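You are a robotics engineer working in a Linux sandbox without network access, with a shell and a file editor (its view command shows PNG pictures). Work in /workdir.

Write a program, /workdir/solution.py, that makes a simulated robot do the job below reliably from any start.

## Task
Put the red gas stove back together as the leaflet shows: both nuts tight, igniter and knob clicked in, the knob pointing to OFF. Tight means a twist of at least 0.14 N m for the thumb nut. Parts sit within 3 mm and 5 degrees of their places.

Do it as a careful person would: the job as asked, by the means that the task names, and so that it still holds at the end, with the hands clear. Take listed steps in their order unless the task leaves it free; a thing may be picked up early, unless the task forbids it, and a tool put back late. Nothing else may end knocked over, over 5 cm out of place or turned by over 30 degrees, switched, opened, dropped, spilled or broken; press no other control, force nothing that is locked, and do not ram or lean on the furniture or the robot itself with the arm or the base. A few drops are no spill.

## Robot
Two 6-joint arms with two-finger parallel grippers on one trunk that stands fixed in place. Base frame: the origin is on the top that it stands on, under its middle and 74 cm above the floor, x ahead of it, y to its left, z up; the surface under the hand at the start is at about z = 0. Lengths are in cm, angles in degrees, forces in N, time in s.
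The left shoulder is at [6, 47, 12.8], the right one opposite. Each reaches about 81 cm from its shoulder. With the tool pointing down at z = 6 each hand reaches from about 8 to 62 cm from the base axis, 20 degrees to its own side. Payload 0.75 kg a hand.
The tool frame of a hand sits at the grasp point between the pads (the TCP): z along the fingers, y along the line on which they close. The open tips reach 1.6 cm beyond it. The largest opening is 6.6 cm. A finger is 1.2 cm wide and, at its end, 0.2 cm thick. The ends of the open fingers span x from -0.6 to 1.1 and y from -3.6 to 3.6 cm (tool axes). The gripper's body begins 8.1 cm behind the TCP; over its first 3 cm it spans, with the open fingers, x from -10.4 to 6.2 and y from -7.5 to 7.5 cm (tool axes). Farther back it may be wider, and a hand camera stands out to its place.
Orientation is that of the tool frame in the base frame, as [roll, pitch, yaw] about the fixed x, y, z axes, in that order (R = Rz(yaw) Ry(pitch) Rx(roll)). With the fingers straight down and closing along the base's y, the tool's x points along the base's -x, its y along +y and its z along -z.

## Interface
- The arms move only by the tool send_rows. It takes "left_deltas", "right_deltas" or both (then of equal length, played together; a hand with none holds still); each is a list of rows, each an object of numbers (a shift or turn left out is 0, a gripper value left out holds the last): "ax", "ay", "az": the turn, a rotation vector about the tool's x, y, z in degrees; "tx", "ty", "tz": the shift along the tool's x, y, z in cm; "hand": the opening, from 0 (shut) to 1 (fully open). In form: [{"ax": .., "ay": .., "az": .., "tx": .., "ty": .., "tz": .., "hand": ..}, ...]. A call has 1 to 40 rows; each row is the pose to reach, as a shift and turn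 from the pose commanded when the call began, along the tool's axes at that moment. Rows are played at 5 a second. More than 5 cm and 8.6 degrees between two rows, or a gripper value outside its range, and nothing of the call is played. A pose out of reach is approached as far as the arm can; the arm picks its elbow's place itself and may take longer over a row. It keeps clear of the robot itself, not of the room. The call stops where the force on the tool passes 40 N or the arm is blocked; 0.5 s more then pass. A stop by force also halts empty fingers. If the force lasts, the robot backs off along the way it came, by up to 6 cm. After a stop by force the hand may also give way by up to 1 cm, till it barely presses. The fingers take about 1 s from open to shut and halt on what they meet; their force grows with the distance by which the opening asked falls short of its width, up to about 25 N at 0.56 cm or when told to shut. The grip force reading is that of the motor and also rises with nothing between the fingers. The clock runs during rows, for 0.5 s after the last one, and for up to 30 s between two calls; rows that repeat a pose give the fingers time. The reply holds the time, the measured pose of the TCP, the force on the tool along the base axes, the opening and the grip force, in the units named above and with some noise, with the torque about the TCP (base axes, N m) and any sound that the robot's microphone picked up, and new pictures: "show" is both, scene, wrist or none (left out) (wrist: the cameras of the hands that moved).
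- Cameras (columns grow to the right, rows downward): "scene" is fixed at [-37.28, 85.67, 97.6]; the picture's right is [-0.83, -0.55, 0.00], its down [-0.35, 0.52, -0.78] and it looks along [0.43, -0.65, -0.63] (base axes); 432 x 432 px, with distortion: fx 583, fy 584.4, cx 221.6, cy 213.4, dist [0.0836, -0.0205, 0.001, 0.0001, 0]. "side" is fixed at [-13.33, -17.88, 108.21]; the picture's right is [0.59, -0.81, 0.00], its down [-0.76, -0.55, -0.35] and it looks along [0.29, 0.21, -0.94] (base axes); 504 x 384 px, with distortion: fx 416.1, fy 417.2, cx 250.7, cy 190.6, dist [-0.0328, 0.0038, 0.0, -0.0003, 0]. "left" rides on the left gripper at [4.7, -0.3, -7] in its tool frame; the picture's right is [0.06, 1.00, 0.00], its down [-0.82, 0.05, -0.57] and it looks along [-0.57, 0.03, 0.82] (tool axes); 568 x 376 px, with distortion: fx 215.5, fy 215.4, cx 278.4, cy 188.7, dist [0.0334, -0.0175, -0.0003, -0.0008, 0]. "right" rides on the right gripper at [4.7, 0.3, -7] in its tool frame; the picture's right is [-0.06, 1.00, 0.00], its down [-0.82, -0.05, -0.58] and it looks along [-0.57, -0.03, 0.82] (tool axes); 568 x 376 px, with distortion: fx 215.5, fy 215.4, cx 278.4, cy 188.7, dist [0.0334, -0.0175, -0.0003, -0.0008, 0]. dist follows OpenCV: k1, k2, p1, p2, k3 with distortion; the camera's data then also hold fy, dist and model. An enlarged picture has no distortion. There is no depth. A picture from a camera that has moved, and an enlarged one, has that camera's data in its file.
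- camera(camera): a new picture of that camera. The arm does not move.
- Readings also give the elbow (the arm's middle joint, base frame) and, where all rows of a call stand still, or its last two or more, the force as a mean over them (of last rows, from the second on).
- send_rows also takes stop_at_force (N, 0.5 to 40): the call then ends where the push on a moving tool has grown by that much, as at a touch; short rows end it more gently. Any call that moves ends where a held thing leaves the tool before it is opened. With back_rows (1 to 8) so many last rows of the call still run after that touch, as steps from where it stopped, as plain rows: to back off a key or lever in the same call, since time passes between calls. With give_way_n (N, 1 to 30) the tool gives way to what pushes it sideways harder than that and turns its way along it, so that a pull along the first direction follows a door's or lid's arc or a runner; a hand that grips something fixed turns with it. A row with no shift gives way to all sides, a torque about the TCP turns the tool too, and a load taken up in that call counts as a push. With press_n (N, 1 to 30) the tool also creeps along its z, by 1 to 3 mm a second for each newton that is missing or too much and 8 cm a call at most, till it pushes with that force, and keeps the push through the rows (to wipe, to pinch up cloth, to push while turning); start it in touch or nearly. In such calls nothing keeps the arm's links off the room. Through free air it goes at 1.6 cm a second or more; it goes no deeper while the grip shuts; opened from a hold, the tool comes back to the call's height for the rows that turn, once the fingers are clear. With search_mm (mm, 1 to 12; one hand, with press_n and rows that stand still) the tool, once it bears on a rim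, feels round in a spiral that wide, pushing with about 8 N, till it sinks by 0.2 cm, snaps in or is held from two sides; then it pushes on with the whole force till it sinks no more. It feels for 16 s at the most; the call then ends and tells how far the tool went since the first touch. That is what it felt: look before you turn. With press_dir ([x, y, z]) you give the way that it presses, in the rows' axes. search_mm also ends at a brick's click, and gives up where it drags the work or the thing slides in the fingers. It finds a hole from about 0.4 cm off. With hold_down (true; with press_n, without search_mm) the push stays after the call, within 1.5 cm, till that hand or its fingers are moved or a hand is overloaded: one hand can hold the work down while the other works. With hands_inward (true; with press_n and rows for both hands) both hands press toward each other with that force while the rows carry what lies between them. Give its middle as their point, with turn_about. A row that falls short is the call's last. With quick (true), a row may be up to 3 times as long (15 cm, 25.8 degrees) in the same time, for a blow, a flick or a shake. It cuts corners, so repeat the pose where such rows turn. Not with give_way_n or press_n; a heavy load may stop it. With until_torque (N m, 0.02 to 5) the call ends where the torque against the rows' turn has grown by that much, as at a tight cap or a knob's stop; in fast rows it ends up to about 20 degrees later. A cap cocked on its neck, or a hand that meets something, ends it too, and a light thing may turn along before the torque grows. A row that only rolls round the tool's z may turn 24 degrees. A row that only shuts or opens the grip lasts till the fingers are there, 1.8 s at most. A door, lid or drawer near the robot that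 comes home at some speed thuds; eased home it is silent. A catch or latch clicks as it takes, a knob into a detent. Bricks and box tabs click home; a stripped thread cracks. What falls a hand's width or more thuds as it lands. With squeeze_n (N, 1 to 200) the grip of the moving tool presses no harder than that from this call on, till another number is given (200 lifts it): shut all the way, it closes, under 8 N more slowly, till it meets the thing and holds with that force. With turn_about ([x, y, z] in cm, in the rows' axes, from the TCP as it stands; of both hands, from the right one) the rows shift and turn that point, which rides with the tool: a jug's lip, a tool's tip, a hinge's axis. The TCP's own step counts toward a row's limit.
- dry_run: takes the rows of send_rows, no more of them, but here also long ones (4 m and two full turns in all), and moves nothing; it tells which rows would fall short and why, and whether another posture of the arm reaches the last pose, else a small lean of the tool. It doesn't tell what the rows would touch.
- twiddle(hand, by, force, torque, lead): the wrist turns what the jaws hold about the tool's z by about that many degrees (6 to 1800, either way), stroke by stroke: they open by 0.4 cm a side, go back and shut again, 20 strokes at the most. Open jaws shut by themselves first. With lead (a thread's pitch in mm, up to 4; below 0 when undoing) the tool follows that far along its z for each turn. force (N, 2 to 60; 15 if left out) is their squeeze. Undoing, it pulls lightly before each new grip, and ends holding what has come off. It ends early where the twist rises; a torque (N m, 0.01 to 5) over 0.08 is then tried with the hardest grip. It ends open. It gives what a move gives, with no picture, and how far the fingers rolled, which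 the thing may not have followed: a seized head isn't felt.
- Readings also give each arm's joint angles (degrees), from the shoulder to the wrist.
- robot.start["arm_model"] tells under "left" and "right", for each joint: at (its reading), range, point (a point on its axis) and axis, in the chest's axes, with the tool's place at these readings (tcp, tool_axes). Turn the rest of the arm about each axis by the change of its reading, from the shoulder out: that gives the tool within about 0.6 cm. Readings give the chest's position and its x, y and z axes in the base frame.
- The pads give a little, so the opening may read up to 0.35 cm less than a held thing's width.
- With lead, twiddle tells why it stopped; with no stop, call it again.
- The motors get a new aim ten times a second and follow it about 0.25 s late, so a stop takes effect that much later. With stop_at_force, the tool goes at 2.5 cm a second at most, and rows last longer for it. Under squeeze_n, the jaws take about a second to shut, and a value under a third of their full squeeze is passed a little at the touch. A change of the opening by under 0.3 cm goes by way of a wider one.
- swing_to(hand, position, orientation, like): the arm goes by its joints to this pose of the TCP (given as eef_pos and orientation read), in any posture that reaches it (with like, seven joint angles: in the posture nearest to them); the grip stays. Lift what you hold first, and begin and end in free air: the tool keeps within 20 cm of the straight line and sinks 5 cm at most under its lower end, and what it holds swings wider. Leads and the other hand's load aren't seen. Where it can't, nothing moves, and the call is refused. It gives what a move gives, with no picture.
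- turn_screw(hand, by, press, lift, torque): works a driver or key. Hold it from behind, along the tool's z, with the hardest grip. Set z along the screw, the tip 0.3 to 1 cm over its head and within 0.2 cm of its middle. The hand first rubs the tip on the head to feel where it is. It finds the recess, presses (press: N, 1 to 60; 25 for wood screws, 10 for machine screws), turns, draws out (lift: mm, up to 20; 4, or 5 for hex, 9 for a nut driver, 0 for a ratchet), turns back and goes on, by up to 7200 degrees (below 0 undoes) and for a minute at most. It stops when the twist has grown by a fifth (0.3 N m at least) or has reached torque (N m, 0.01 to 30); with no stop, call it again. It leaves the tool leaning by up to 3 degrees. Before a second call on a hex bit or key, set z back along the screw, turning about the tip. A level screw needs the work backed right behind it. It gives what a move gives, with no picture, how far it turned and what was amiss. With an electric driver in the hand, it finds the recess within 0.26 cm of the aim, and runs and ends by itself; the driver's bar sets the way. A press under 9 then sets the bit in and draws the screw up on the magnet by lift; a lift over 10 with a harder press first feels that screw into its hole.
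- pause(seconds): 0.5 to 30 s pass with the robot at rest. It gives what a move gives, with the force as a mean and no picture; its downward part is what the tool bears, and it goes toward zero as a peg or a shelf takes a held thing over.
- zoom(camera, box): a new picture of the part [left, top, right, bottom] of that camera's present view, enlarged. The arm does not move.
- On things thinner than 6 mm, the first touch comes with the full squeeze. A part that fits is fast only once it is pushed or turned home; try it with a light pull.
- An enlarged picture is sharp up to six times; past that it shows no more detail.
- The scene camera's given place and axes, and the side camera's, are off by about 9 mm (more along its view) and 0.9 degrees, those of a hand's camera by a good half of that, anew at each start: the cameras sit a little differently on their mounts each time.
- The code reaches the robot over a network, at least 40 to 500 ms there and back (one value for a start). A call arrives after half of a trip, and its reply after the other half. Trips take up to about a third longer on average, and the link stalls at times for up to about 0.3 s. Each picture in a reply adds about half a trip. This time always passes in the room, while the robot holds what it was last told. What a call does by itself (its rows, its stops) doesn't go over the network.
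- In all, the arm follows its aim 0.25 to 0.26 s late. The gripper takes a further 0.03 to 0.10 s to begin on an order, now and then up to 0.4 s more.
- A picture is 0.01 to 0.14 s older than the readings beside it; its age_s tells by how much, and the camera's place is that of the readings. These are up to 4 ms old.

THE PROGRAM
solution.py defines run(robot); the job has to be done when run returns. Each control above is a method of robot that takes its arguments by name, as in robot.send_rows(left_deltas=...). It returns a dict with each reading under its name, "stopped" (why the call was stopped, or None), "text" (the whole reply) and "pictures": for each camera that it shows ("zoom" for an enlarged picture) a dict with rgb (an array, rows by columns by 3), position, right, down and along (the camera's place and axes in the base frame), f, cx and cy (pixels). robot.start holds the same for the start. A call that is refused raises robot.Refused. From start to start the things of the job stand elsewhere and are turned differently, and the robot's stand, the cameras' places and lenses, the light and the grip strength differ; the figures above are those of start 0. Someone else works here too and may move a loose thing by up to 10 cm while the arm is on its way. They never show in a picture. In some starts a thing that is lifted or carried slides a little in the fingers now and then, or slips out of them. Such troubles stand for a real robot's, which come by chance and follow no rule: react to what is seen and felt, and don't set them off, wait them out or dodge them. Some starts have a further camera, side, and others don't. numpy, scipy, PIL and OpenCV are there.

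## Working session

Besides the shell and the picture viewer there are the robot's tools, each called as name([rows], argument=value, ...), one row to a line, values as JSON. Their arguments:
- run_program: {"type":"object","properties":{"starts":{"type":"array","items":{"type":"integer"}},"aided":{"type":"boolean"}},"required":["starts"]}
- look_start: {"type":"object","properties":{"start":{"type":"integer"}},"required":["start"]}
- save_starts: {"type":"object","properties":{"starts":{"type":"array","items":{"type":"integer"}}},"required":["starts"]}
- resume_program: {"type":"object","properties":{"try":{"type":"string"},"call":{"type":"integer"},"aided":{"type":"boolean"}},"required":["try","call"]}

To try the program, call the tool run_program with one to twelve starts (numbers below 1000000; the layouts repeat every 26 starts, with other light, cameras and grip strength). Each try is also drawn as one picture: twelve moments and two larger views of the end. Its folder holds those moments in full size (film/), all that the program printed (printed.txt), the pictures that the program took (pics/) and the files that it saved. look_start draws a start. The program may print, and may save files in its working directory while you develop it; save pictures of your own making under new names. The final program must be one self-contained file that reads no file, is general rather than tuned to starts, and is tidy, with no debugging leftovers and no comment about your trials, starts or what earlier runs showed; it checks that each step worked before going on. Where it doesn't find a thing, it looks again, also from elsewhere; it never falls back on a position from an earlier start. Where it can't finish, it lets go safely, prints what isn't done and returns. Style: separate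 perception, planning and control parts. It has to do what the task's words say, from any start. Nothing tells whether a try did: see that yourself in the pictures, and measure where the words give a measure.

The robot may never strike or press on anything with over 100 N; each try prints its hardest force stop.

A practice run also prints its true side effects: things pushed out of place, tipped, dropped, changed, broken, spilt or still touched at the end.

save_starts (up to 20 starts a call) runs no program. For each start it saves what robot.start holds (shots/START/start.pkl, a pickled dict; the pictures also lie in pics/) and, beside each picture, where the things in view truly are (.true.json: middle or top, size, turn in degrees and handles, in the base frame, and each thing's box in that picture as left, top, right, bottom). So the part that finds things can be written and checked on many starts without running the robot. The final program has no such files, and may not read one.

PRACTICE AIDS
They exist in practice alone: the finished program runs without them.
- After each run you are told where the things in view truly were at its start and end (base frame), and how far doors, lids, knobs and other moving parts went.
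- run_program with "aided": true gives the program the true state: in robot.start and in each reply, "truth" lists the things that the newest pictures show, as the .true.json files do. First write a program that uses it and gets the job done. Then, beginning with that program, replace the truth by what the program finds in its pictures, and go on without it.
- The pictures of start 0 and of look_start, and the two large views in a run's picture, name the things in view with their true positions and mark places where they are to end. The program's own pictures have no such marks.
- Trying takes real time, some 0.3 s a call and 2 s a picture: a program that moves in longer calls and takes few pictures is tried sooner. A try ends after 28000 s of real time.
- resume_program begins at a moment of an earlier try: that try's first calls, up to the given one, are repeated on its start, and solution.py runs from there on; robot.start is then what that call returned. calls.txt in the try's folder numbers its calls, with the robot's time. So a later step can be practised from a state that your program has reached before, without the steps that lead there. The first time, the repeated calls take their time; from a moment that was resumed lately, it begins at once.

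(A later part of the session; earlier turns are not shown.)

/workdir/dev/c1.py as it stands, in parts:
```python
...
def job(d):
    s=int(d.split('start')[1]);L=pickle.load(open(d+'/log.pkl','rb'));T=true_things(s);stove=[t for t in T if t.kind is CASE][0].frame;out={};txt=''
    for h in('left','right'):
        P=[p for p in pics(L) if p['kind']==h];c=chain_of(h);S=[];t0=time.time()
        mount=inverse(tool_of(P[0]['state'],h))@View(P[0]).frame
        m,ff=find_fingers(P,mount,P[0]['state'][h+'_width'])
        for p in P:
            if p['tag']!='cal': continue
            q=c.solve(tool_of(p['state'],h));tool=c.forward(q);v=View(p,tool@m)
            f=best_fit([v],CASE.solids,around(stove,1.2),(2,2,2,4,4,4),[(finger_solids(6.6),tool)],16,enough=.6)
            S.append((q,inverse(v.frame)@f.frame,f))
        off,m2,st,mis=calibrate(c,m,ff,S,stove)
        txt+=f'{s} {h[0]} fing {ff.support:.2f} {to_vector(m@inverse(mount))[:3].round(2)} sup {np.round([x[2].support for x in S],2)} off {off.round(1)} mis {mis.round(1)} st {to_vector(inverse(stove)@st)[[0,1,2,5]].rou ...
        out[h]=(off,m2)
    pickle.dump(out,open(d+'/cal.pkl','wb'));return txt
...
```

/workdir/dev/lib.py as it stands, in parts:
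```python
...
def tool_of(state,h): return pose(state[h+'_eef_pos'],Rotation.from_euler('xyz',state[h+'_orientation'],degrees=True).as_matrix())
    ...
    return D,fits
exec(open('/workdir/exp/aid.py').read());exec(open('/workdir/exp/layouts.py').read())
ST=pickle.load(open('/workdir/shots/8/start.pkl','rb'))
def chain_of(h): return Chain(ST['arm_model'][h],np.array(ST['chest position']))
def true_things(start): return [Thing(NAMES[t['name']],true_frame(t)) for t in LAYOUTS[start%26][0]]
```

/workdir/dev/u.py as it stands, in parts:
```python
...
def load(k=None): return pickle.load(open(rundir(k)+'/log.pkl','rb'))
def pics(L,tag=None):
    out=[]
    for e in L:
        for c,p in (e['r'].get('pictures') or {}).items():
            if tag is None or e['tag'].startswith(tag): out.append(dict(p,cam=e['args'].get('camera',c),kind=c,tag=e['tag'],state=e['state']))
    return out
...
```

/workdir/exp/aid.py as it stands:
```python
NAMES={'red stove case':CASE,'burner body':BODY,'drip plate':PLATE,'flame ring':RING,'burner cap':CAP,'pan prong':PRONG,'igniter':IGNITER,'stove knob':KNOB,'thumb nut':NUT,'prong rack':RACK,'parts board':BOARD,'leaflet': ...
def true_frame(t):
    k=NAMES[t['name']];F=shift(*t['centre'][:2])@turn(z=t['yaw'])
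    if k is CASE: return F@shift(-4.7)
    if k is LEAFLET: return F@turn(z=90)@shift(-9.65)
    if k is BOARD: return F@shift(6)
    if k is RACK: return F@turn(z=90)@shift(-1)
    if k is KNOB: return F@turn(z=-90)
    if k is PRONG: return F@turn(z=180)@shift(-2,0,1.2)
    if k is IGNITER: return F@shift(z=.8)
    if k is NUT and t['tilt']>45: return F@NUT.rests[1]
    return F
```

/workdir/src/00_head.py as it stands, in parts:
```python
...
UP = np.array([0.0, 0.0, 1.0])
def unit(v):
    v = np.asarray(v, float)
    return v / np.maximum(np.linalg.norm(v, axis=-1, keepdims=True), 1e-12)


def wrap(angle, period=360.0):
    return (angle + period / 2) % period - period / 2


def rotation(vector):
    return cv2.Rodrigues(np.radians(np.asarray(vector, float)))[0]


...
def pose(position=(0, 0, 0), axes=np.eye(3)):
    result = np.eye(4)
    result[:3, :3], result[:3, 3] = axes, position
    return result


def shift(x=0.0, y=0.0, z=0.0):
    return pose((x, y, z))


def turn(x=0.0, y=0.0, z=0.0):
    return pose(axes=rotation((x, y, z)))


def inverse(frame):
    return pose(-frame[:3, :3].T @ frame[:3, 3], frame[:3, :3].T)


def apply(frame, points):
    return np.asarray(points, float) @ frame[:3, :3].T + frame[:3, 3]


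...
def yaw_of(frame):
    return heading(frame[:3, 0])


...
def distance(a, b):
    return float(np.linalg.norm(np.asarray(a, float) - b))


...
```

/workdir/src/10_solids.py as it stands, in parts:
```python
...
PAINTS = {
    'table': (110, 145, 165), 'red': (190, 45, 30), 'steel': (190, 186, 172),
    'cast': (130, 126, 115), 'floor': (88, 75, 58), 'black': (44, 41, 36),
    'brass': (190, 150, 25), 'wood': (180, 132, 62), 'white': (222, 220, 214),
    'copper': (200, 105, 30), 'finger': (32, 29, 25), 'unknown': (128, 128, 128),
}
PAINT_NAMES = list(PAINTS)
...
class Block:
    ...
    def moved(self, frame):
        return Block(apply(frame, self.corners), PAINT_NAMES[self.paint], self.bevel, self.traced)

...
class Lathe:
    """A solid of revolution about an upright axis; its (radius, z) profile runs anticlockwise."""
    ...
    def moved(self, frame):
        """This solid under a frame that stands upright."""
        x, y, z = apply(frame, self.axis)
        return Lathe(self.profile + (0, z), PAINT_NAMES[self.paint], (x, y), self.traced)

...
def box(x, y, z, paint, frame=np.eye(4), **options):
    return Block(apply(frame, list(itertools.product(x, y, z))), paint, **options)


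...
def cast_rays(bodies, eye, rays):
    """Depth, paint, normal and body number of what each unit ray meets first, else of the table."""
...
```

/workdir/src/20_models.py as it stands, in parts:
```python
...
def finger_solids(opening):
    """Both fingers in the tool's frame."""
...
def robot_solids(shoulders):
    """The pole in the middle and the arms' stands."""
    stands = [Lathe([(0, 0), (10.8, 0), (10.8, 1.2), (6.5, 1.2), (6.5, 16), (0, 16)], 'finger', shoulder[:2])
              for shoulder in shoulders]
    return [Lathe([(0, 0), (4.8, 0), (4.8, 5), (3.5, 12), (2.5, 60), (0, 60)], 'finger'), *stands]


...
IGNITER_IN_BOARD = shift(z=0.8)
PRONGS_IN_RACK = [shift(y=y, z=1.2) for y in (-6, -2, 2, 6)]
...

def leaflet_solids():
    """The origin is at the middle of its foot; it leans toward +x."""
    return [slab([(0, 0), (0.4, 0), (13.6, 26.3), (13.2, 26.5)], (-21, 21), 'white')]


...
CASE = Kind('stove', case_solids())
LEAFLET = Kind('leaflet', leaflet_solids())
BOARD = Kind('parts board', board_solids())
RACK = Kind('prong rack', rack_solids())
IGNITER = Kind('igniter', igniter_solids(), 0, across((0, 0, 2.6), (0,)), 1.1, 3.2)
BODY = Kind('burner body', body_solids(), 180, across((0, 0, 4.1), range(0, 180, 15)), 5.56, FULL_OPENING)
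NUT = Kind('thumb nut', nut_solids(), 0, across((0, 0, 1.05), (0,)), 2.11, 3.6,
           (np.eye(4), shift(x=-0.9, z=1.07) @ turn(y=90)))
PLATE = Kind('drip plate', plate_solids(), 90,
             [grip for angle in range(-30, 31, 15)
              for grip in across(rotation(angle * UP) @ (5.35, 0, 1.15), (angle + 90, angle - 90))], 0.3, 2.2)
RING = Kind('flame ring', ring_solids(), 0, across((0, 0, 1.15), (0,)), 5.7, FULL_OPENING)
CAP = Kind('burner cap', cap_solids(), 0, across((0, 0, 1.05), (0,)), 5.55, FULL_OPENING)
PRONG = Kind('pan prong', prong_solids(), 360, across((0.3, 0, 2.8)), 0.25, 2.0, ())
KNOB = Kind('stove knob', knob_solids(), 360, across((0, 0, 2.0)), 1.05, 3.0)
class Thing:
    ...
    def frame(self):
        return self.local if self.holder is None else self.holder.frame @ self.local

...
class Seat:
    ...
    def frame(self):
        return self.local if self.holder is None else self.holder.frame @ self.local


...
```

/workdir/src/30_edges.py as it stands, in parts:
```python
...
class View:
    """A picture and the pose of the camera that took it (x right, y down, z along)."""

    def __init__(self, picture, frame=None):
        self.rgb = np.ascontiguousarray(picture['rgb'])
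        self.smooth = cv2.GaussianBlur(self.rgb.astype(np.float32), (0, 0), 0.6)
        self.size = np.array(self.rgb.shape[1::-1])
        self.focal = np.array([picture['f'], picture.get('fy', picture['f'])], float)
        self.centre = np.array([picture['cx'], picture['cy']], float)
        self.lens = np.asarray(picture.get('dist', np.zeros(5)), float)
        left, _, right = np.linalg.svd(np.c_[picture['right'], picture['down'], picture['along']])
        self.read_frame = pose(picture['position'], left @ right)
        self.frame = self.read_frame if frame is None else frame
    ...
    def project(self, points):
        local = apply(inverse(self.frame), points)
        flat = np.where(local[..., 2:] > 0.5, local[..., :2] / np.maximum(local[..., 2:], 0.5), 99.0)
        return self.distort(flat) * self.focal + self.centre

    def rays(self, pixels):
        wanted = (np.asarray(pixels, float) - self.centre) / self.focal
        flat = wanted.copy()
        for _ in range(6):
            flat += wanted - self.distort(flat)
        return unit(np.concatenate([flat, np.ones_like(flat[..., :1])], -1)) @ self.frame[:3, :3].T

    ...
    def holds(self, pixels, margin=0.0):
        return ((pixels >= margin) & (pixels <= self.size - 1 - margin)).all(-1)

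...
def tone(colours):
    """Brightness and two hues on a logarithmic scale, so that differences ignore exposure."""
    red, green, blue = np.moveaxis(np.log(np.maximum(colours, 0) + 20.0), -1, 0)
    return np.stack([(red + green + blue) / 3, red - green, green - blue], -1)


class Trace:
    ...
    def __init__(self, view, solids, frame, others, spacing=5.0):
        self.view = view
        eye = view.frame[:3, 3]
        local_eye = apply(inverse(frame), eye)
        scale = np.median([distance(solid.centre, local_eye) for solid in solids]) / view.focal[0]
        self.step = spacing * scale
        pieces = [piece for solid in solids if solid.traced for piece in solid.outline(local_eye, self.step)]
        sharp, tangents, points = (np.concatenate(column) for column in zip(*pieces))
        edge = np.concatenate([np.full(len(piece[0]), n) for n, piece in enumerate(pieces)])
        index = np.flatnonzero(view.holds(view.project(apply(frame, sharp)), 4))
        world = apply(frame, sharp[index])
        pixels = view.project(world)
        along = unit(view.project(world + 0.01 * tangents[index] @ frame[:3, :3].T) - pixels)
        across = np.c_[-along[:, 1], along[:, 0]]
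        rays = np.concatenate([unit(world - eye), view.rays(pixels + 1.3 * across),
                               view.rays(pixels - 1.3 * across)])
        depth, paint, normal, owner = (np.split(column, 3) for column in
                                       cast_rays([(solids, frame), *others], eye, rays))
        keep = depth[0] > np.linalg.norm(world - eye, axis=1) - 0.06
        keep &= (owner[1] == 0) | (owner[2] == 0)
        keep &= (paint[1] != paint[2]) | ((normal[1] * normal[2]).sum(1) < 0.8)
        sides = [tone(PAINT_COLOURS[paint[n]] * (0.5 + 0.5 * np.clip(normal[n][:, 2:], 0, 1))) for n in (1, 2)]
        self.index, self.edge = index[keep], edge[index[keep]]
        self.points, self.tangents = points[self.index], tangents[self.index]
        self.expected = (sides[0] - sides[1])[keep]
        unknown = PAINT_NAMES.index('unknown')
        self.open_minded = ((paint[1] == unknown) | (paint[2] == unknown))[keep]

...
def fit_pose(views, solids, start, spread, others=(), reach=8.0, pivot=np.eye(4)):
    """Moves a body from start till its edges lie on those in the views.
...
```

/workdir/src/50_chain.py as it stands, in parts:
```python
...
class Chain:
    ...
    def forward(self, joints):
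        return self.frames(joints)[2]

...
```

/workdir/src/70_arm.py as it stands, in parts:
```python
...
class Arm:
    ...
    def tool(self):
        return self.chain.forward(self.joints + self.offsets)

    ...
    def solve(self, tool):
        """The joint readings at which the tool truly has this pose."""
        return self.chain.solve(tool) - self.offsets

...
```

```bash
cd /workdir/dev && sed -i "s/out\[h\]=(off,m2)/out[h]=(off,m2,st)/" c1.py && OMP_NUM_THREADS=1 OPENBLAS_NUM_THREADS=1 python3 c1.py >/dev/null && cat >> lib.py <<'EOF'
def cal_views(d,tags=None,raw=False):
    s=int(d.split('start')[1]);L=pickle.load(open(d+'/log.pkl','rb'));T=true_things(s);stove=[t for t in T if t.kind is CASE][0].frame;C=pickle.load(open(d+'/cal.pkl','rb'));out=[]
    for p in pics(L):
        h=p['kind']
        if tags and p['tag'] not in tags: continue
        off,m,st=C[h];c=chain_of(h);fix=stove@inverse(pose(st[:3,3]*[1,1,0],rotation(yaw_of(st)*UP)));tool=fix@c.forward(c.solve(tool_of(p['state'],h))+off)
        v=View(p,tool@m)
        if raw: v=View(p);tool=tool_of(p['state'],h)
        v.hand=(finger_solids(p['state'][h+'_width']),tool);v.side=h;v.tag=p['tag'];out.append(v)
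    return out,T
EOF
cat > c2.py <<'EOF'
from lib import *
acc={};tab=[]
for d in sorted(glob.glob('/workdir/runs/012_*')):
    V,T=cal_views(d);B=[(t.kind.solids,t.frame) for t in T];row={}
    for v in V:
        uv=np.stack(np.meshgrid(np.arange(0,568,2),np.arange(0,376,2)),-1);r=v.rays(uv.reshape(-1,2))
        dep,paint,n,own=cast_rays([v.hand,*B],v.frame[:3,3],r);t=tone(v.smooth[::2,::2]).reshape(-1,3)
        blue=(paint==0)&(t[:,1]+t[:,2]<-.15)
        if blue.sum()<1500: continue
        ref=np.median(t[blue],0);row.setdefault(v.side,[]).append(ref)
        lab=(own*20+paint).reshape(188,284).astype(np.float32);pure=(cv2.erode(lab,np.ones((3,3)))==cv2.dilate(lab,np.ones((3,3)))).ravel()
        for o in np.unique(own):
            for p in np.unique(paint[own==o]):
                k=pure&(own==o)&(paint==p)
                if o<0: k&=blue
                if k.sum()>2: acc.setdefault((T[o-1].kind.name if o>0 else 'x',PAINT_NAMES[p]),[]).append((t[k]-ref)[np.random.randint(0,k.sum(),30)])
    print(d[-3:],*[f"{np.min(r,0).round(2)}..{np.max(r,0).round(2)}" for r in row.values()])
np.set_printoptions(precision=2)
for k,a in sorted(acc.items()):
    a=np.concatenate(a);print(k,len(a)//30,*np.percentile(a,(15,50,85),axis=0).T)
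EOF
python3 c2.py
```

```text
104 [ 4.72 -0.13 -0.05]..[ 4.83 -0.12 -0.03]
105 [ 4.69 -0.15 -0.06]..[ 4.86 -0.13 -0.05]
106 [ 5.01 -0.19 -0.1 ]..[ 5.23 -0.17 -0.09] [ 4.96 -0.18 -0.1 ]..[ 5.17 -0.16 -0.08]
107 [ 4.89 -0.13 -0.03]..[ 5.08 -0.12 -0.03] [ 5.03 -0.17 -0.06]..[ 5.13 -0.16 -0.05]
108 [ 4.7  -0.15 -0.08]..[ 4.98 -0.13 -0.07] [ 4.82 -0.16 -0.08]..[ 4.95 -0.14 -0.07]
109 [ 4.9  -0.16 -0.11]..[ 5.06 -0.14 -0.1 ] [ 4.8  -0.16 -0.1 ]..[ 5.03 -0.14 -0.09]
110 [ 5.   -0.12 -0.1 ]..[ 5.23 -0.1  -0.08] [ 5.06 -0.09 -0.1 ]..[ 5.23 -0.07 -0.09]
111 [ 4.85 -0.15 -0.06]..[ 5.05 -0.13 -0.05]
115 [ 4.6  -0.21 -0.08]..[ 4.89 -0.18 -0.07] [ 4.66 -0.18 -0.06]..[ 4.88 -0.16 -0.05]
120 [ 4.78 -0.18 -0.12]..[ 4.98 -0.16 -0.11] [ 4.82 -0.19 -0.11]..[ 4.95 -0.17 -0.08]
127 [ 4.94 -0.16 -0.1 ]..[ 5.12 -0.14 -0.09] [ 5.02 -0.14 -0.09]..[ 5.19 -0.13 -0.07]
129 [ 4.78 -0.19 -0.11]..[ 5.07 -0.15 -0.09] [ 4.76 -0.16 -0.1 ]..[ 5.06 -0.14 -0.08]
('burner body', 'cast') 79 [-0.92 -0.4  -0.02] [0.13 0.21 0.25] [0.1  0.17 0.23]
('burner body', 'unknown') 1 [-0.47 -0.47 -0.32] [-0.08 -0.02  0.12] [-0.02  0.    0.09]
('burner cap', 'black') 71 [-1.25 -1.05 -0.71] [0.16 0.24 0.3 ] [0.1  0.21 0.35]
('drip plate', 'steel') 103 [-0.48 -0.05  0.13] [0.21 0.24 0.27] [0.17 0.2  0.26]
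('drip plate', 'unknown') 74 [-0.5  -0.27 -0.13] [-0.07 -0.03 -0.01] [-0.01 -0.    0.01]
('flame ring', 'brass') 61 [-0.94 -0.52 -0.3 ] [0.33 0.4  0.43] [1.01 1.29 1.54]
('igniter', 'white') 43 [-0.02  0.2   0.34] [0.18 0.19 0.23] [0.13 0.15 0.18]
('leaflet', 'white') 102 [-0.52  0.12  0.38] [0.2  0.22 0.45] [0.15 0.16 0.23]
('pan prong', 'black') 157 [-1.65 -1.42 -1.16] [0.34 0.44 0.49] [0.25 0.42 0.68]
('parts board', 'wood') 88 [-0.36 -0.22 -0.08] [0.42 0.45 0.48] [0.58 0.68 0.81]
('prong rack', 'wood') 91 [-0.84 -0.59 -0.43] [0.45 0.48 0.51] [0.73 0.86 1.  ]
('stove', 'black') 125 [-1.63 -1.2  -0.89] [0.22 0.3  0.37] [0.17 0.25 0.36]
('stove', 'brass') 31 [-1.2  -0.75 -0.37] [0.39 0.44 0.5 ] [0.95 1.19 1.42]
('stove', 'floor') 129 [-1.19 -0.96 -0.71] [0.32 0.43 0.6 ] [0.34 0.43 0.52]
('stove', 'red') 144 [-1.23 -0.85 -0.61] [1.21 1.34 1.47] [0.23 0.41 0.54]
('stove', 'steel') 128 [-0.05  0.11  0.27] [0.2  0.23 0.27] [0.16 0.18 0.2 ]
('stove knob', 'black') 65 [-1.74 -1.41 -0.98] [0.03 0.19 0.27] [0.02 0.14 0.26]
('thumb nut', 'brass') 100 [-0.89 -0.52 -0.21] [0.3  0.37 0.41] [0.92 1.26 1.5 ]
('x', 'finger') 186 [-1.67 -1.46 -0.77] [0.21 0.28 0.35] [0.13 0.22 0.32]
('x', 'table') 186 [-0.12  0.    0.09] [-0.01 -0.    0.01] [-0.01  0.    0.01]
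```

```bash
cd /workdir && python3 - <<'EOF'
p='src/30_edges.py';s=open(p).read()
s=s.replace('''    """A picture and the pose of the camera that took it (x right, y down, z along)."""

    def __init__(self, picture, frame=None):
''','''    """A picture, the pose of its camera (x right, y down, z along), the fingers in it and the table's tone."""

    def __init__(self, picture, frame=None, fingers=(), table=None):
        self.fingers, self.table = list(fingers), table
''')
s=s.replace("cast_rays([(solids, frame), *others], eye, rays))","cast_rays([(solids, frame), *view.fingers, *others], eye, rays))")
open(p,'w').write(s)
EOF
cat > src/35_find.py <<'EOF'


# ======================================================================================
# Perception: finding things by their colours
# ======================================================================================

# For each paint its tone less the table's, and how far that varies.
TONES = {
    'table': ((-0.1, 0.0, 0.0), (0.5, 0.07, 0.07)), 'red': ((-0.85, 1.3, 0.4), (0.6, 0.3, 0.25)),
    'steel': ((0.0, 0.23, 0.19), (0.4, 0.08, 0.09)), 'cast': ((-0.4, 0.21, 0.17), (0.45, 0.08, 0.09)),
    'floor': ((-0.95, 0.44, 0.43), (0.35, 0.17, 0.15)), 'black': ((-1.3, 0.25, 0.23), (0.35, 0.15, 0.2)),
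    'brass': ((-0.45, 0.38, 1.2), (0.5, 0.1, 0.33)), 'wood': ((-0.4, 0.46, 0.77), (0.4, 0.09, 0.2)),
    'white': ((0.1, 0.23, 0.17), (0.5, 0.15, 0.1)),
}


def table_tone(pictures):
    """The tone of the table top: the bluest wide surface in these pictures."""
    tones = np.concatenate([tone(picture['rgb'][:180:4, ::4].astype(float)).reshape(-1, 3) for picture in pictures])
    blueness = -tones[:, 1:].sum(1)
    return np.median(tones[np.abs(blueness - np.percentile(blueness, 88)) < 0.05], axis=0)


def paint_shares(view, pixels):
    """How well each paint matches at these pixels, from 0 to 1."""
    column, row = np.moveaxis(np.clip(np.rint(pixels), 0, view.size - 1).astype(int), -1, 0)
    tones = tone(view.smooth[row, column]) - view.table
    shares = np.full((*tones.shape[:-1], len(PAINTS)), 0.5, np.float32)
    for name, (mean, spread) in TONES.items():
        likeness = 1.6 * np.exp(-0.5 * (((tones - mean) / spread) ** 2).sum(-1))
        shares[..., PAINT_NAMES.index(name)] = np.minimum(likeness, 1)
    return shares


def pixel_grid(low, high, step):
    return np.stack(np.meshgrid(*(np.arange(a, b, step) for a, b in zip(low, high))), -1)


class Chart:
    """What paint the views show over a level grid, at any height, where nothing known is in the way."""

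    def __init__(self, views, known, middle, half, step):
        self.step, self.layers, self.sources = step, {}, []
        self.cells = pixel_grid(np.subtract(middle, half), np.add(middle, half), step)
        for view in views:
            pixels = pixel_grid((1.5, 1.5), view.size + 2, 4)
            depth, _, _, owner = cast_rays([*view.fingers, *known], view.frame[:3, 3], view.rays(pixels).reshape(-1, 3))
            hidden = np.where(owner >= 0, depth, np.inf).reshape(pixels.shape[:2]).astype(np.float32)
            self.sources.append((view, paint_shares(view, pixel_grid((0, 0), view.size, 1)),
                                 cv2.erode(hidden, np.ones((3, 3)))))

    def layer(self, height):
        if height not in self.layers:
            points = np.dstack([self.cells, np.full(self.cells.shape[:2], height)])
            total = np.full((*points.shape[:2], 1), 1e-12, np.float32)
            sums = total * np.r_[0.6, np.full(len(PAINTS) - 1, 0.15)].astype(np.float32)
            for view, shares, hidden in self.sources:
                pixels = view.project(points)
                seen = np.nonzero(view.holds(pixels, 1))
                column, row = np.rint(pixels[seen]).astype(int).T
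                span = np.linalg.norm(points[seen] - view.frame[:3, 3], axis=1)
                free = hidden[row // 4, column // 4] > span + 3
                weight = (free * ((view.frame[2, 3] - height) / span ** 3) ** 2)[:, None]
                total[seen] += weight
                sums[seen] += weight * shares[row, column]
            self.layers[height] = np.ascontiguousarray(np.moveaxis(sums / total, 2, 0))
        return self.layers[height]

    def mean(self, points, paints):
        """For each cell, how well these points match their paints when their origin lies on it."""
        rows, columns = self.cells.shape[:2]
        total = np.zeros((rows, columns), np.float32)
        for (x, y), z, paint in zip(np.rint(points[:, :2] / self.step).astype(int), points[:, 2], paints):
            if abs(x) < columns and abs(y) < rows:
                part = self.layer(float(np.rint(z / 0.8) * 0.8))[paint]
                total[max(-y, 0):rows - max(y, 0), max(-x, 0):columns - max(x, 0)] += (
                    part[max(y, 0):rows + min(y, 0), max(x, 0):columns + min(x, 0)])
        return total / len(points)

    def candidates(self, solids, rest, yaws, count):
        """(score, pose) of the places where a body in this resting pose matches best."""
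        skin = apply(rest, np.concatenate([solid.skin(1.0) for solid in solids]))
        low, high = skin.min(0)[:2], skin.max(0)[:2]
        step = np.sqrt(np.prod(high - low)) / 11
        gap = 0.6 + 0.25 * min(skin[:, 2].max(), 6)
        flat = pixel_grid(low - gap - 2 * step, high + gap + 2 * step, step)
        ground, eye = np.c_[flat.reshape(-1, 2), np.zeros(flat.size // 2)], 1e4 * UP
        rays = unit(ground - eye)
        depth, paint, _, owner = cast_rays([(solids, rest)], eye, rays)
        tops = eye + depth[:, None] * rays
        inside = np.flatnonzero((owner == 0) & (tops[:, 2] < 10))
        away = step * cv2.distanceTransform((owner < 0).reshape(flat.shape[:2]).astype(np.uint8), cv2.DIST_L2, 5)
        outside = np.flatnonzero((away > gap) & (away < gap + 1.5 * step))
        outside = outside[::len(outside) // 40 + 1]
        scores = np.array([self.mean(apply(turn(z=yaw), tops[inside]), paint[inside])
                           * self.mean(apply(turn(z=yaw), ground[outside]), 0 * outside) for yaw in yaws])
        found = []
        for _ in range(count):
            best = np.unravel_index(scores.argmax(), scores.shape)
            place = self.cells[best[1:]]
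            found.append((float(scores[best]), shift(*place) @ turn(z=yaws[best[0]]) @ rest))
            near = np.linalg.norm(self.cells - place, axis=2) < max(2.5 * step, 1.5)
            scores[np.ix_(np.abs(wrap(np.subtract(yaws, yaws[best[0]]))) < 35)[0][:, None], *np.nonzero(near)] = 0
        return found


def coverage(view, solids, frame, others):
    """How many pixels a body covers in a view, and how well they match its paints."""
    corners = view.project(apply(frame, np.concatenate([solid.skin(3.0) for solid in solids])))
    low, high = np.clip([corners.min(0), corners.max(0)], 0, view.size - 1)
    if (high - low).min() < 2:
        return 0.0, 0.0
    step = max(np.sqrt(np.prod(high - low)) / 30, 1)
    pixels = pixel_grid(low, high, step).reshape(-1, 2)
    _, paint, _, owner = cast_rays([(solids, frame), *view.fingers, *others], view.frame[:3, 3], view.rays(pixels))
    own = np.flatnonzero(owner == 0)
    if len(own) < 4:
        return 0.0, 0.0
    return len(own) * step ** 2, float(paint_shares(view, pixels[own])[np.arange(len(own)), paint[own]].mean())
EOF
cat > dev/d1.py <<'EOF'
from lib import *
import time
from multiprocessing import Pool
def views_of(d,tags=None,raw=False):
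    V,T=cal_views(d,tags,raw)
    for h in('left','right'):
        t=table_tone([dict(rgb=v.rgb) for v in V if v.side==h and v.tag=='survey'])
        for v in V:
            if v.side==h: v.table=t;v.fingers=[v.hand]
    return V,T
def job(d):
    V,T=views_of(d);txt=d[-3:]+' '+str(V[0].table.round(2))+str(V[-1].table.round(2))+'\n';t0=time.time()
    rob=(robot_solids([(6,47),(6,-47)]),np.eye(4));big=[(t.kind.solids,t.frame) for t in T if t.kind in(CASE,LEAFLET)]
    for known,kinds,step in(([rob],(CASE,LEAFLET),1.),([rob]+big,(PLATE,RACK,BOARD,BODY,RING,CAP,KNOB,NUT),.5)):
        C=Chart(V,known,(28,0),(44,72),step)
        for k in kinds:
            c=C.candidates(k.solids,np.eye(4),list(np.arange(0,k.period or 1,10)) if k is not KNOB else [0],4)
            tr=[t.frame for t in T if t.kind is k]
            txt+=f' {k.name[-5:]}:'
            for s,f in c:
                e=min([distance(f[:2,3],t[:2,3]) for t in tr] or [99]);a=abs(wrap(yaw_of(f)-yaw_of(tr[0]),k.period or 1e-3)) if tr and k is not KNOB else 0
                txt+=f'{s:.2f}'+('*' if e<2.5 and a<15 else '~' if e<4 or (k is BOARD and e<13) else ' ')
    return txt+' %.0fs'%(time.time()-t0)
if __name__=='__main__':
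    with Pool(2) as p: print('\n'.join(p.map(job,sorted(glob.glob('/workdir/runs/012_*')))))
EOF
cd dev; export OMP_NUM_THREADS=1 OPENBLAS_NUM_THREADS=1; python3 --version; python3 d1.py
```

```text
Python 3.13.15
104 [ 4.87 -0.09 -0.02][ 4.83 -0.12 -0.03]
 stove:0.38*0.32~0.25 0.24~ aflet:0.74 0.73 0.73 0.73  plate:0.78*0.73*0.48~0.37~  rack:0.64~0.58 0.57*0.52  board:0.91~0.90*0.80 0.78*  body:0.70*0.62 0.56 0.54   ring:0.57*0.24 0.22 0.21* r cap:0.73*0.51*0.45 0.42*  knob:0.62*0.53 0.48 0.47  b nut:0.71*0.55*0.34 0.34  17s
105 [ 4.88 -0.01  0.01][ 4.85 -0.14 -0.05]
 stove:0.40*0.27~0.26~0.25  aflet:0.72 0.72 0.70*0.67  plate:0.76*0.54~0.39 0.37   rack:0.58 0.56~0.54 0.53  board:0.89~0.86*0.79 0.73*  body:0.62 0.60 0.57*0.57*  ring:0.61*0.24*0.23*0.20  r cap:0.85*0.50*0.48*0.46*  knob:0.68 0.67*0.51 0.50  b nut:0.52*0.47*0.38 0.37  14s
106 [ 5.11 -0.19 -0.1 ][ 5.06 -0.18 -0.09]
 stove:0.39*0.25~0.23~0.23  aflet:0.73 0.73 0.73 0.73  plate:0.80*0.77*0.55~0.41   rack:0.74~0.62*0.54~0.54~ board:0.66~0.64*0.57~0.53   body:0.78*0.70 0.66 0.62   ring:0.56*0.20*0.19*0.19* r cap:0.41*0.34*0.30*0.26*  knob:0.57*0.44 0.32 0.32  b nut:0.52*0.49*0.31 0.31  17s
107 [ 5.05 -0.12 -0.03][ 5.12 -0.17 -0.05]
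 stove:0.38*0.24~0.24~0.23  aflet:0.73 0.73 0.73 0.73  plate:0.78*0.52~0.39 0.39   rack:0.76~0.59*0.55~0.54~ board:0.75~0.74*0.66*0.61   body:0.75*0.67*0.63 0.62   ring:0.68*0.24*0.22*0.21  r cap:0.49*0.36*0.31 0.31*  knob:0.70*0.45 0.42 0.39  b nut:0.64*0.61*0.45 0.39  15s
108 [ 4.9  -0.15 -0.08][ 4.89 -0.15 -0.07]
 stove:0.43*0.28 0.26~0.23~ aflet:0.73 0.72 0.71 0.66  plate:0.76*0.58~0.41 0.36   rack:0.67~0.56*0.53 0.49~ board:0.79~0.77*0.69*0.58~  body:0.74*0.63 0.57*0.56   ring:0.53*0.23*0.21 0.21* r cap:0.56*0.42*0.34*0.33*  knob:0.62*0.49 0.41 0.40  b nut:0.56*0.51*0.32 0.30  14s
109 [ 5.01 -0.15 -0.1 ][ 4.87 -0.16 -0.09]
 stove:0.44*0.26 0.24~0.24~ aflet:0.73 0.71 0.66 0.63  plate:0.80*0.69*0.51~0.40   rack:0.58~0.52 0.50 0.47  board:0.87~0.85*0.76*0.75   body:0.68 0.67 0.60 0.58   ring:0.44*0.18*0.18~0.17  r cap:0.75*0.43*0.41*0.40*  knob:0.68 0.60*0.53 0.48  b nut:0.59*0.50*0.36 0.30  14s
110 [ 5.1  -0.12 -0.1 ][ 5.17 -0.08 -0.09]
 stove:0.33*0.18~0.18 0.18~ aflet:0.73 0.73 0.71 0.70  plate:0.80*0.53~0.40 0.40   rack:0.62~0.50*0.48~0.46~ board:0.64~0.61*0.57 0.54~  body:0.77*0.71*0.67 0.61   ring:0.33*0.18*0.18*0.17* r cap:0.43*0.31*0.30*0.27*  knob:0.60*0.44 0.34 0.34  b nut:0.50*0.44*0.29 0.23* 15s
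111 [ 4.89 -0.09 -0.03][ 4.98 -0.14 -0.05]
 stove:0.35*0.22 0.22~0.20~ aflet:0.73 0.73 0.73 0.73  plate:0.78*0.60~0.38 0.36   rack:0.62 0.56 0.50 0.50  board:0.86*0.86~0.76 0.74*  body:0.64*0.63*0.56 0.54   ring:0.49*0.28*0.23*0.23  r cap:0.39*0.36 0.34 0.34   knob:0.59*0.47 0.42 0.40  b nut:0.66*0.45*0.38 0.37  14s
115 [ 4.75 -0.21 -0.07][ 4.81 -0.18 -0.05]
 stove:0.41*0.32~0.29~0.27~ aflet:0.73 0.72 0.70 0.67  plate:0.80*0.68*0.51~0.39~  rack:0.57~0.54 0.52 0.50  board:0.87*0.78~0.77*0.67~  body:0.75*0.55 0.54 0.52   ring:0.60*0.26*0.25*0.20  r cap:0.61*0.42*0.39*0.36*  knob:0.58*0.45 0.41*0.37  b nut:0.65*0.48*0.37 0.34  14s
120 [ 4.89 -0.18 -0.12][ 4.89 -0.19 -0.09]
 stove:0.40*0.29 0.20~0.20~ aflet:0.73 0.73 0.71 0.66  plate:0.70*0.56*0.43~0.33   rack:0.59~0.55 0.53 0.51  board:0.87~0.84*0.77 0.76*  body:0.74*0.72*0.53 0.52*  ring:0.45*0.29*0.25*0.20* r cap:0.43*0.31*0.29*0.27   knob:0.43 0.40 0.37 0.36  b nut:0.53*0.52*0.39 0.31  15s
127 [ 5.06 -0.15 -0.09][ 5.11 -0.14 -0.08]
 stove:0.44*0.26 0.22~0.22~ aflet:0.73 0.73 0.71 0.65  plate:0.73*0.61~0.39 0.38   rack:0.61~0.52~0.50*0.45  board:0.69~0.64*0.60*0.54   body:0.80*0.63 0.62*0.61*  ring:0.61*0.24*0.23*0.20* r cap:0.38*0.29 0.27 0.26*  knob:0.40 0.39 0.37 0.37  b nut:0.62*0.53*0.36 0.35  14s
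129 [ 4.88 -0.17 -0.1 ][ 4.89 -0.16 -0.08]
 stove:0.30*0.25 0.19~0.19~ aflet:0.73 0.73 0.71 0.67  plate:0.80*0.56~0.41~0.40   rack:0.53~0.52 0.49 0.45* board:0.75*0.75~0.68*0.64   body:0.61 0.58 0.55 0.54   ring:0.49*0.24*0.19*0.19* r cap:0.44*0.32 0.31 0.30   knob:0.69*0.42*0.41*0.41  b nut:0.57*0.43*0.32 0.32  14s
```

```bash
cd /workdir && python3 - <<'EOF'
p='src/35_find.py';s=open(p).read()
s=s.replace("'black': ((-1.3, 0.25, 0.23), (0.35, 0.15, 0.2))","'black': ((-1.25, 0.25, 0.23), (0.42, 0.15, 0.2))")
s=s.replace("* self.mean(apply(turn(z=yaw), ground[outside]), 0 * outside) for yaw in yaws])","* self.mean(apply(turn(z=yaw), ground[outside]), 0 * outside) ** 2 for yaw in yaws])")
s=s.replace("""            scores[np.ix_(np.abs(wrap(np.subtract(yaws, yaws[best[0]]))) < 35)[0][:, None], *np.nonzero(near)] = 0
""","""            alike = np.abs(wrap(np.subtract(yaws, yaws[best[0]]), period or 360)) < 35
            scores[alike[:, None, None] & near] = 0
""").replace("def candidates(self, solids, rest, yaws, count):","def candidates(self, solids, rest, yaws, period, count):").replace("max(2.5 * step, 1.5)","max(4 * step, 2.0)")
s=s.rstrip('\n')+'''


def verify(views, solids, start, known, reach=6.0):
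    """Fits a body that lies on the table in the two views that show most of it; rates it from 0 to 1."""
    views = sorted(views, key=lambda view: -coverage(view, solids, start, known)[0])[:2]
    lying = pose(axes=start[:3, :3].T)
    fit = fit_pose(views, solids, start, (1, 1, 0.1, 0.3, 0.3, 10), known, reach, pivot=lying)
    areas, shares = np.array([coverage(view, solids, fit.frame, known) for view in views]).T
    return fit.support * (areas @ shares) / (areas.sum() + 20), fit.frame
'''
open(p,'w').write(s)
p='src/20_models.py';s=open(p).read()
s=s.replace('''    stands = [Lathe([(0, 0), (10.8, 0), (10.8, 1.2), (6.5, 1.2), (6.5, 16), (0, 16)], 'finger', shoulder[:2])
              for shoulder in shoulders]
    return [Lathe([(0, 0), (4.8, 0), (4.8, 5), (3.5, 12), (2.5, 60), (0, 60)], 'finger'), *stands]
''','''    solids = [Lathe([(0, 0), (5.3, 0), (5.3, 5), (4, 12), (3, 60), (0, 60)], 'finger')]
    for x, y, _ in shoulders:
        solids += [Lathe([(0, 0), (10.8, 0), (10.8, 1.2), (6.5, 1.2), (6.5, 16), (0, 16)], 'finger', (x, y)),
                   box((x - 21, x), (y - 5.5, y + 5.5), (0, 6), 'finger')]
    return solids
''')
s=s.replace('''def leaflet_solids''','''def filled(solids, content, places):
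    """A holder's solids together with those of what it holds."""
    return solids + [solid.moved(place) for place in places for solid in content]


def leaflet_solids''')
open(p,'w').write(s)
p='exp/aid.py';s=open(p).read()
open(p,'w').write(s)
EOF
cat > dev/d2.py <<'EOF'
from d1 import *
def job(d):
    V,T=views_of(d);txt=d[-3:];t0=time.time()
    rob=(robot_solids([(6,47,0),(6,-47,0)]),np.eye(4));big=[(t.kind.solids,t.frame) for t in T if t.kind in(CASE,LEAFLET)]
    for known,kinds,step,mid,half in(([rob],(CASE,),1.,(28,0),(44,72)),([rob]+big[:1],(LEAFLET,),1.,(47,0),(30,50)),([rob]+big,(PLATE,RACK,BOARD,BODY,RING,CAP,KNOB,NUT),.5,(28,0),(44,72))):
        C=Chart(V,known,mid,half,step)
        for k in kinds:
            S=filled(k.solids,PRONG.solids,PRONGS_IN_RACK) if k is RACK else filled(k.solids,IGNITER.solids,[IGNITER_IN_BOARD]) if k is BOARD else k.solids
            c=C.candidates(S,np.eye(4),[-10,0,10] if k is LEAFLET else list(np.arange(0,k.period or 1,10 if k is not KNOB else 45)),k.period,4)
            tr=[t.frame for t in T if t.kind is k]
            txt+=f' {k.name[-4:]}:'
            for s,f in c[:3]:
                q,f=verify(V,S,f,known)
                e=min([distance(f[:2,3],t[:2,3]) for t in tr] or [99]);a=abs(wrap(yaw_of(f)-yaw_of(tr[0]),k.period or 1e-3)) if tr else 0
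                txt+=f'{s*100:.0f}/{q*100:.0f}'+('*' if e<1 and a<15 else '~' if e<4 or (k is BOARD and e<13) else ' ')
    return txt+' %.0fs'%(time.time()-t0)
if __name__=='__main__':
    with Pool(2) as p: print('\n'.join(p.map(job,sorted(glob.glob('/workdir/runs/012_*')))))
EOF
cd dev; export OMP_NUM_THREADS=1 OPENBLAS_NUM_THREADS=1; python3 d2.py
```

```text
104 tove:20/15*19/47~12/3~ flet:72/64*56/50 52/59  late:76/66*38/12~30/2  rack:59/23~56/49*46/2  oard:75/46~74/74*58/26~ body:66/61*51/15 44/33  ring:47/45*15/1 13/1   cap:69/73*37/2 32/18~ knob:73/44~70/34~69/58*  nut:70/63*53/48*20/13  33s
105 tove:24/23*16/4~15/2~ flet:66/57*54/37 50/46  late:72/69*45/19~29/2  rack:49/30*44/2 44/18~ oard:79/64*77/23~64/10  body:54/41*48/12 48/19  ring:53/42*14/3 14/3   cap:87/62*35/7 30/9~ knob:74/35~74/29*72/18~  nut:39/52*32/60*23/15  29s
106 tove:20/65*14/21~12/3~ flet:45/21~40/8 39/15  late:79/71*48/25~31/7  rack:68/33*65/18~41/1  oard:60/45*58/22~50/27~ body:77/56*58/13 55/25  ring:43/42*12/2 12/1   cap:46/47*27/7 26/17* knob:69/44*64/28~64/30~  nut:48/37*43/32*16/16  32s
107 tove:20/64*13/19~12/2  flet:41/43~40/11 39/25  late:76/36*41/20~30/3  rack:62/49*56/35~44/2  oard:67/47*65/24~58/17~ body:73/56*52/27 51/17  ring:62/50*15/1 15/1   cap:56/49*33/3 28/8  knob:78/36*75/25~74/22~  nut:63/61*57/62*30/19  30s
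108 tove:24/74*15/2 14/7~ flet:38/17 38/58*37/13  late:74/47*38/7~28/9  rack:58/24~58/44*46/1  oard:70/61*69/35~57/31~ body:71/54*52/10 46/8  ring:44/32~13/2 12/2~  cap:58/44*32/7 29/10~ knob:72/48*68/33~67/45*  nut:50/56*47/49*18/12  31s
109 tove:27/72*15/3~13/2  flet:65/57*42/44 37/57  late:79/70*42/15~30/5  rack:51/23~47/43*45/5  oard:71/70*70/47~58/32  body:56/9 50/18 50/13  ring:35/16*14/0 13/1   cap:81/66*32/8 27/26~ knob:74/52*71/36~70/25~  nut:53/56*44/51*18/17  29s
110 tove:17/33~9/2 9/3  flet:40/48 38/6 36/15  late:79/65*43/19~30/4  rack:54/49*51/8~37/1  oard:55/37*55/23~46/11  body:73/54*54/27 53/16  ring:22/50*12/1 11/1   cap:45/46*28/7 25/7~ knob:68/24~64/21~63/19~  nut:44/48*37/40*17/15  29s
111 tove:17/70*10/0 10/2  flet:67/24 45/9 41/39  late:77/65*42/13~28/5  rack:48/2 48/2 44/33* oard:80/62*79/27~58/12~ body:62/49*50/17 45/7  ring:40/53*14/3 13/2   cap:43/46*34/7 28/6  knob:61/25~60/30*60/23~  nut:65/43*36/56*21/22  29s
115 tove:24/15*19/34~18/4~ flet:65/68*49/22 43/32  late:80/59*42/20~29/3  rack:46/19~46/40*43/3  oard:65/27~58/42~56/72* body:71/65*45/15 44/10  ring:53/34*13/1 13/1   cap:42/72*32/4 24/4  knob:67/46*64/28~64/29~  nut:59/40*41/28~20/20  30s
120 tove:21/35*13/2 13/2~ flet:46/34~43/21 41/12  late:62/58*32/8~28/6  rack:54/40*50/22~49/1  oard:78/43*76/28~64/21  body:70/60*43/15 41/2~ ring:31/29*15/1 13/2   cap:43/34*22/4 22/4~ knob:38/33*37/26~37/23~  nut:41/41*40/59*21/21  30s
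127 tove:25/27~12/3 12/5~ flet:36/7 36/28 33/26  late:70/61*40/27~32/5  rack:57/21~51/50*38/2  oard:58/41*58/28~50/10  body:78/77*53/5~52/19  ring:50/57*14/0 13/1   cap:42/49*24/4 20/11~ knob:44/22*43/14~42/19~  nut:57/36*42/41*20/14  30s
129 tove:16/4 11/3~11/0  flet:41/51*35/18 32/13  late:80/71*45/25~29/6  rack:48/57*46/24~44/6  oard:65/25~64/55*50/21~ body:52/14 48/11 46/8  ring:41/51*14/3 13/3   cap:46/41*34/9 27/9  knob:78/59*76/59*75/31~  nut:51/20*32/34*17/10  30s
```

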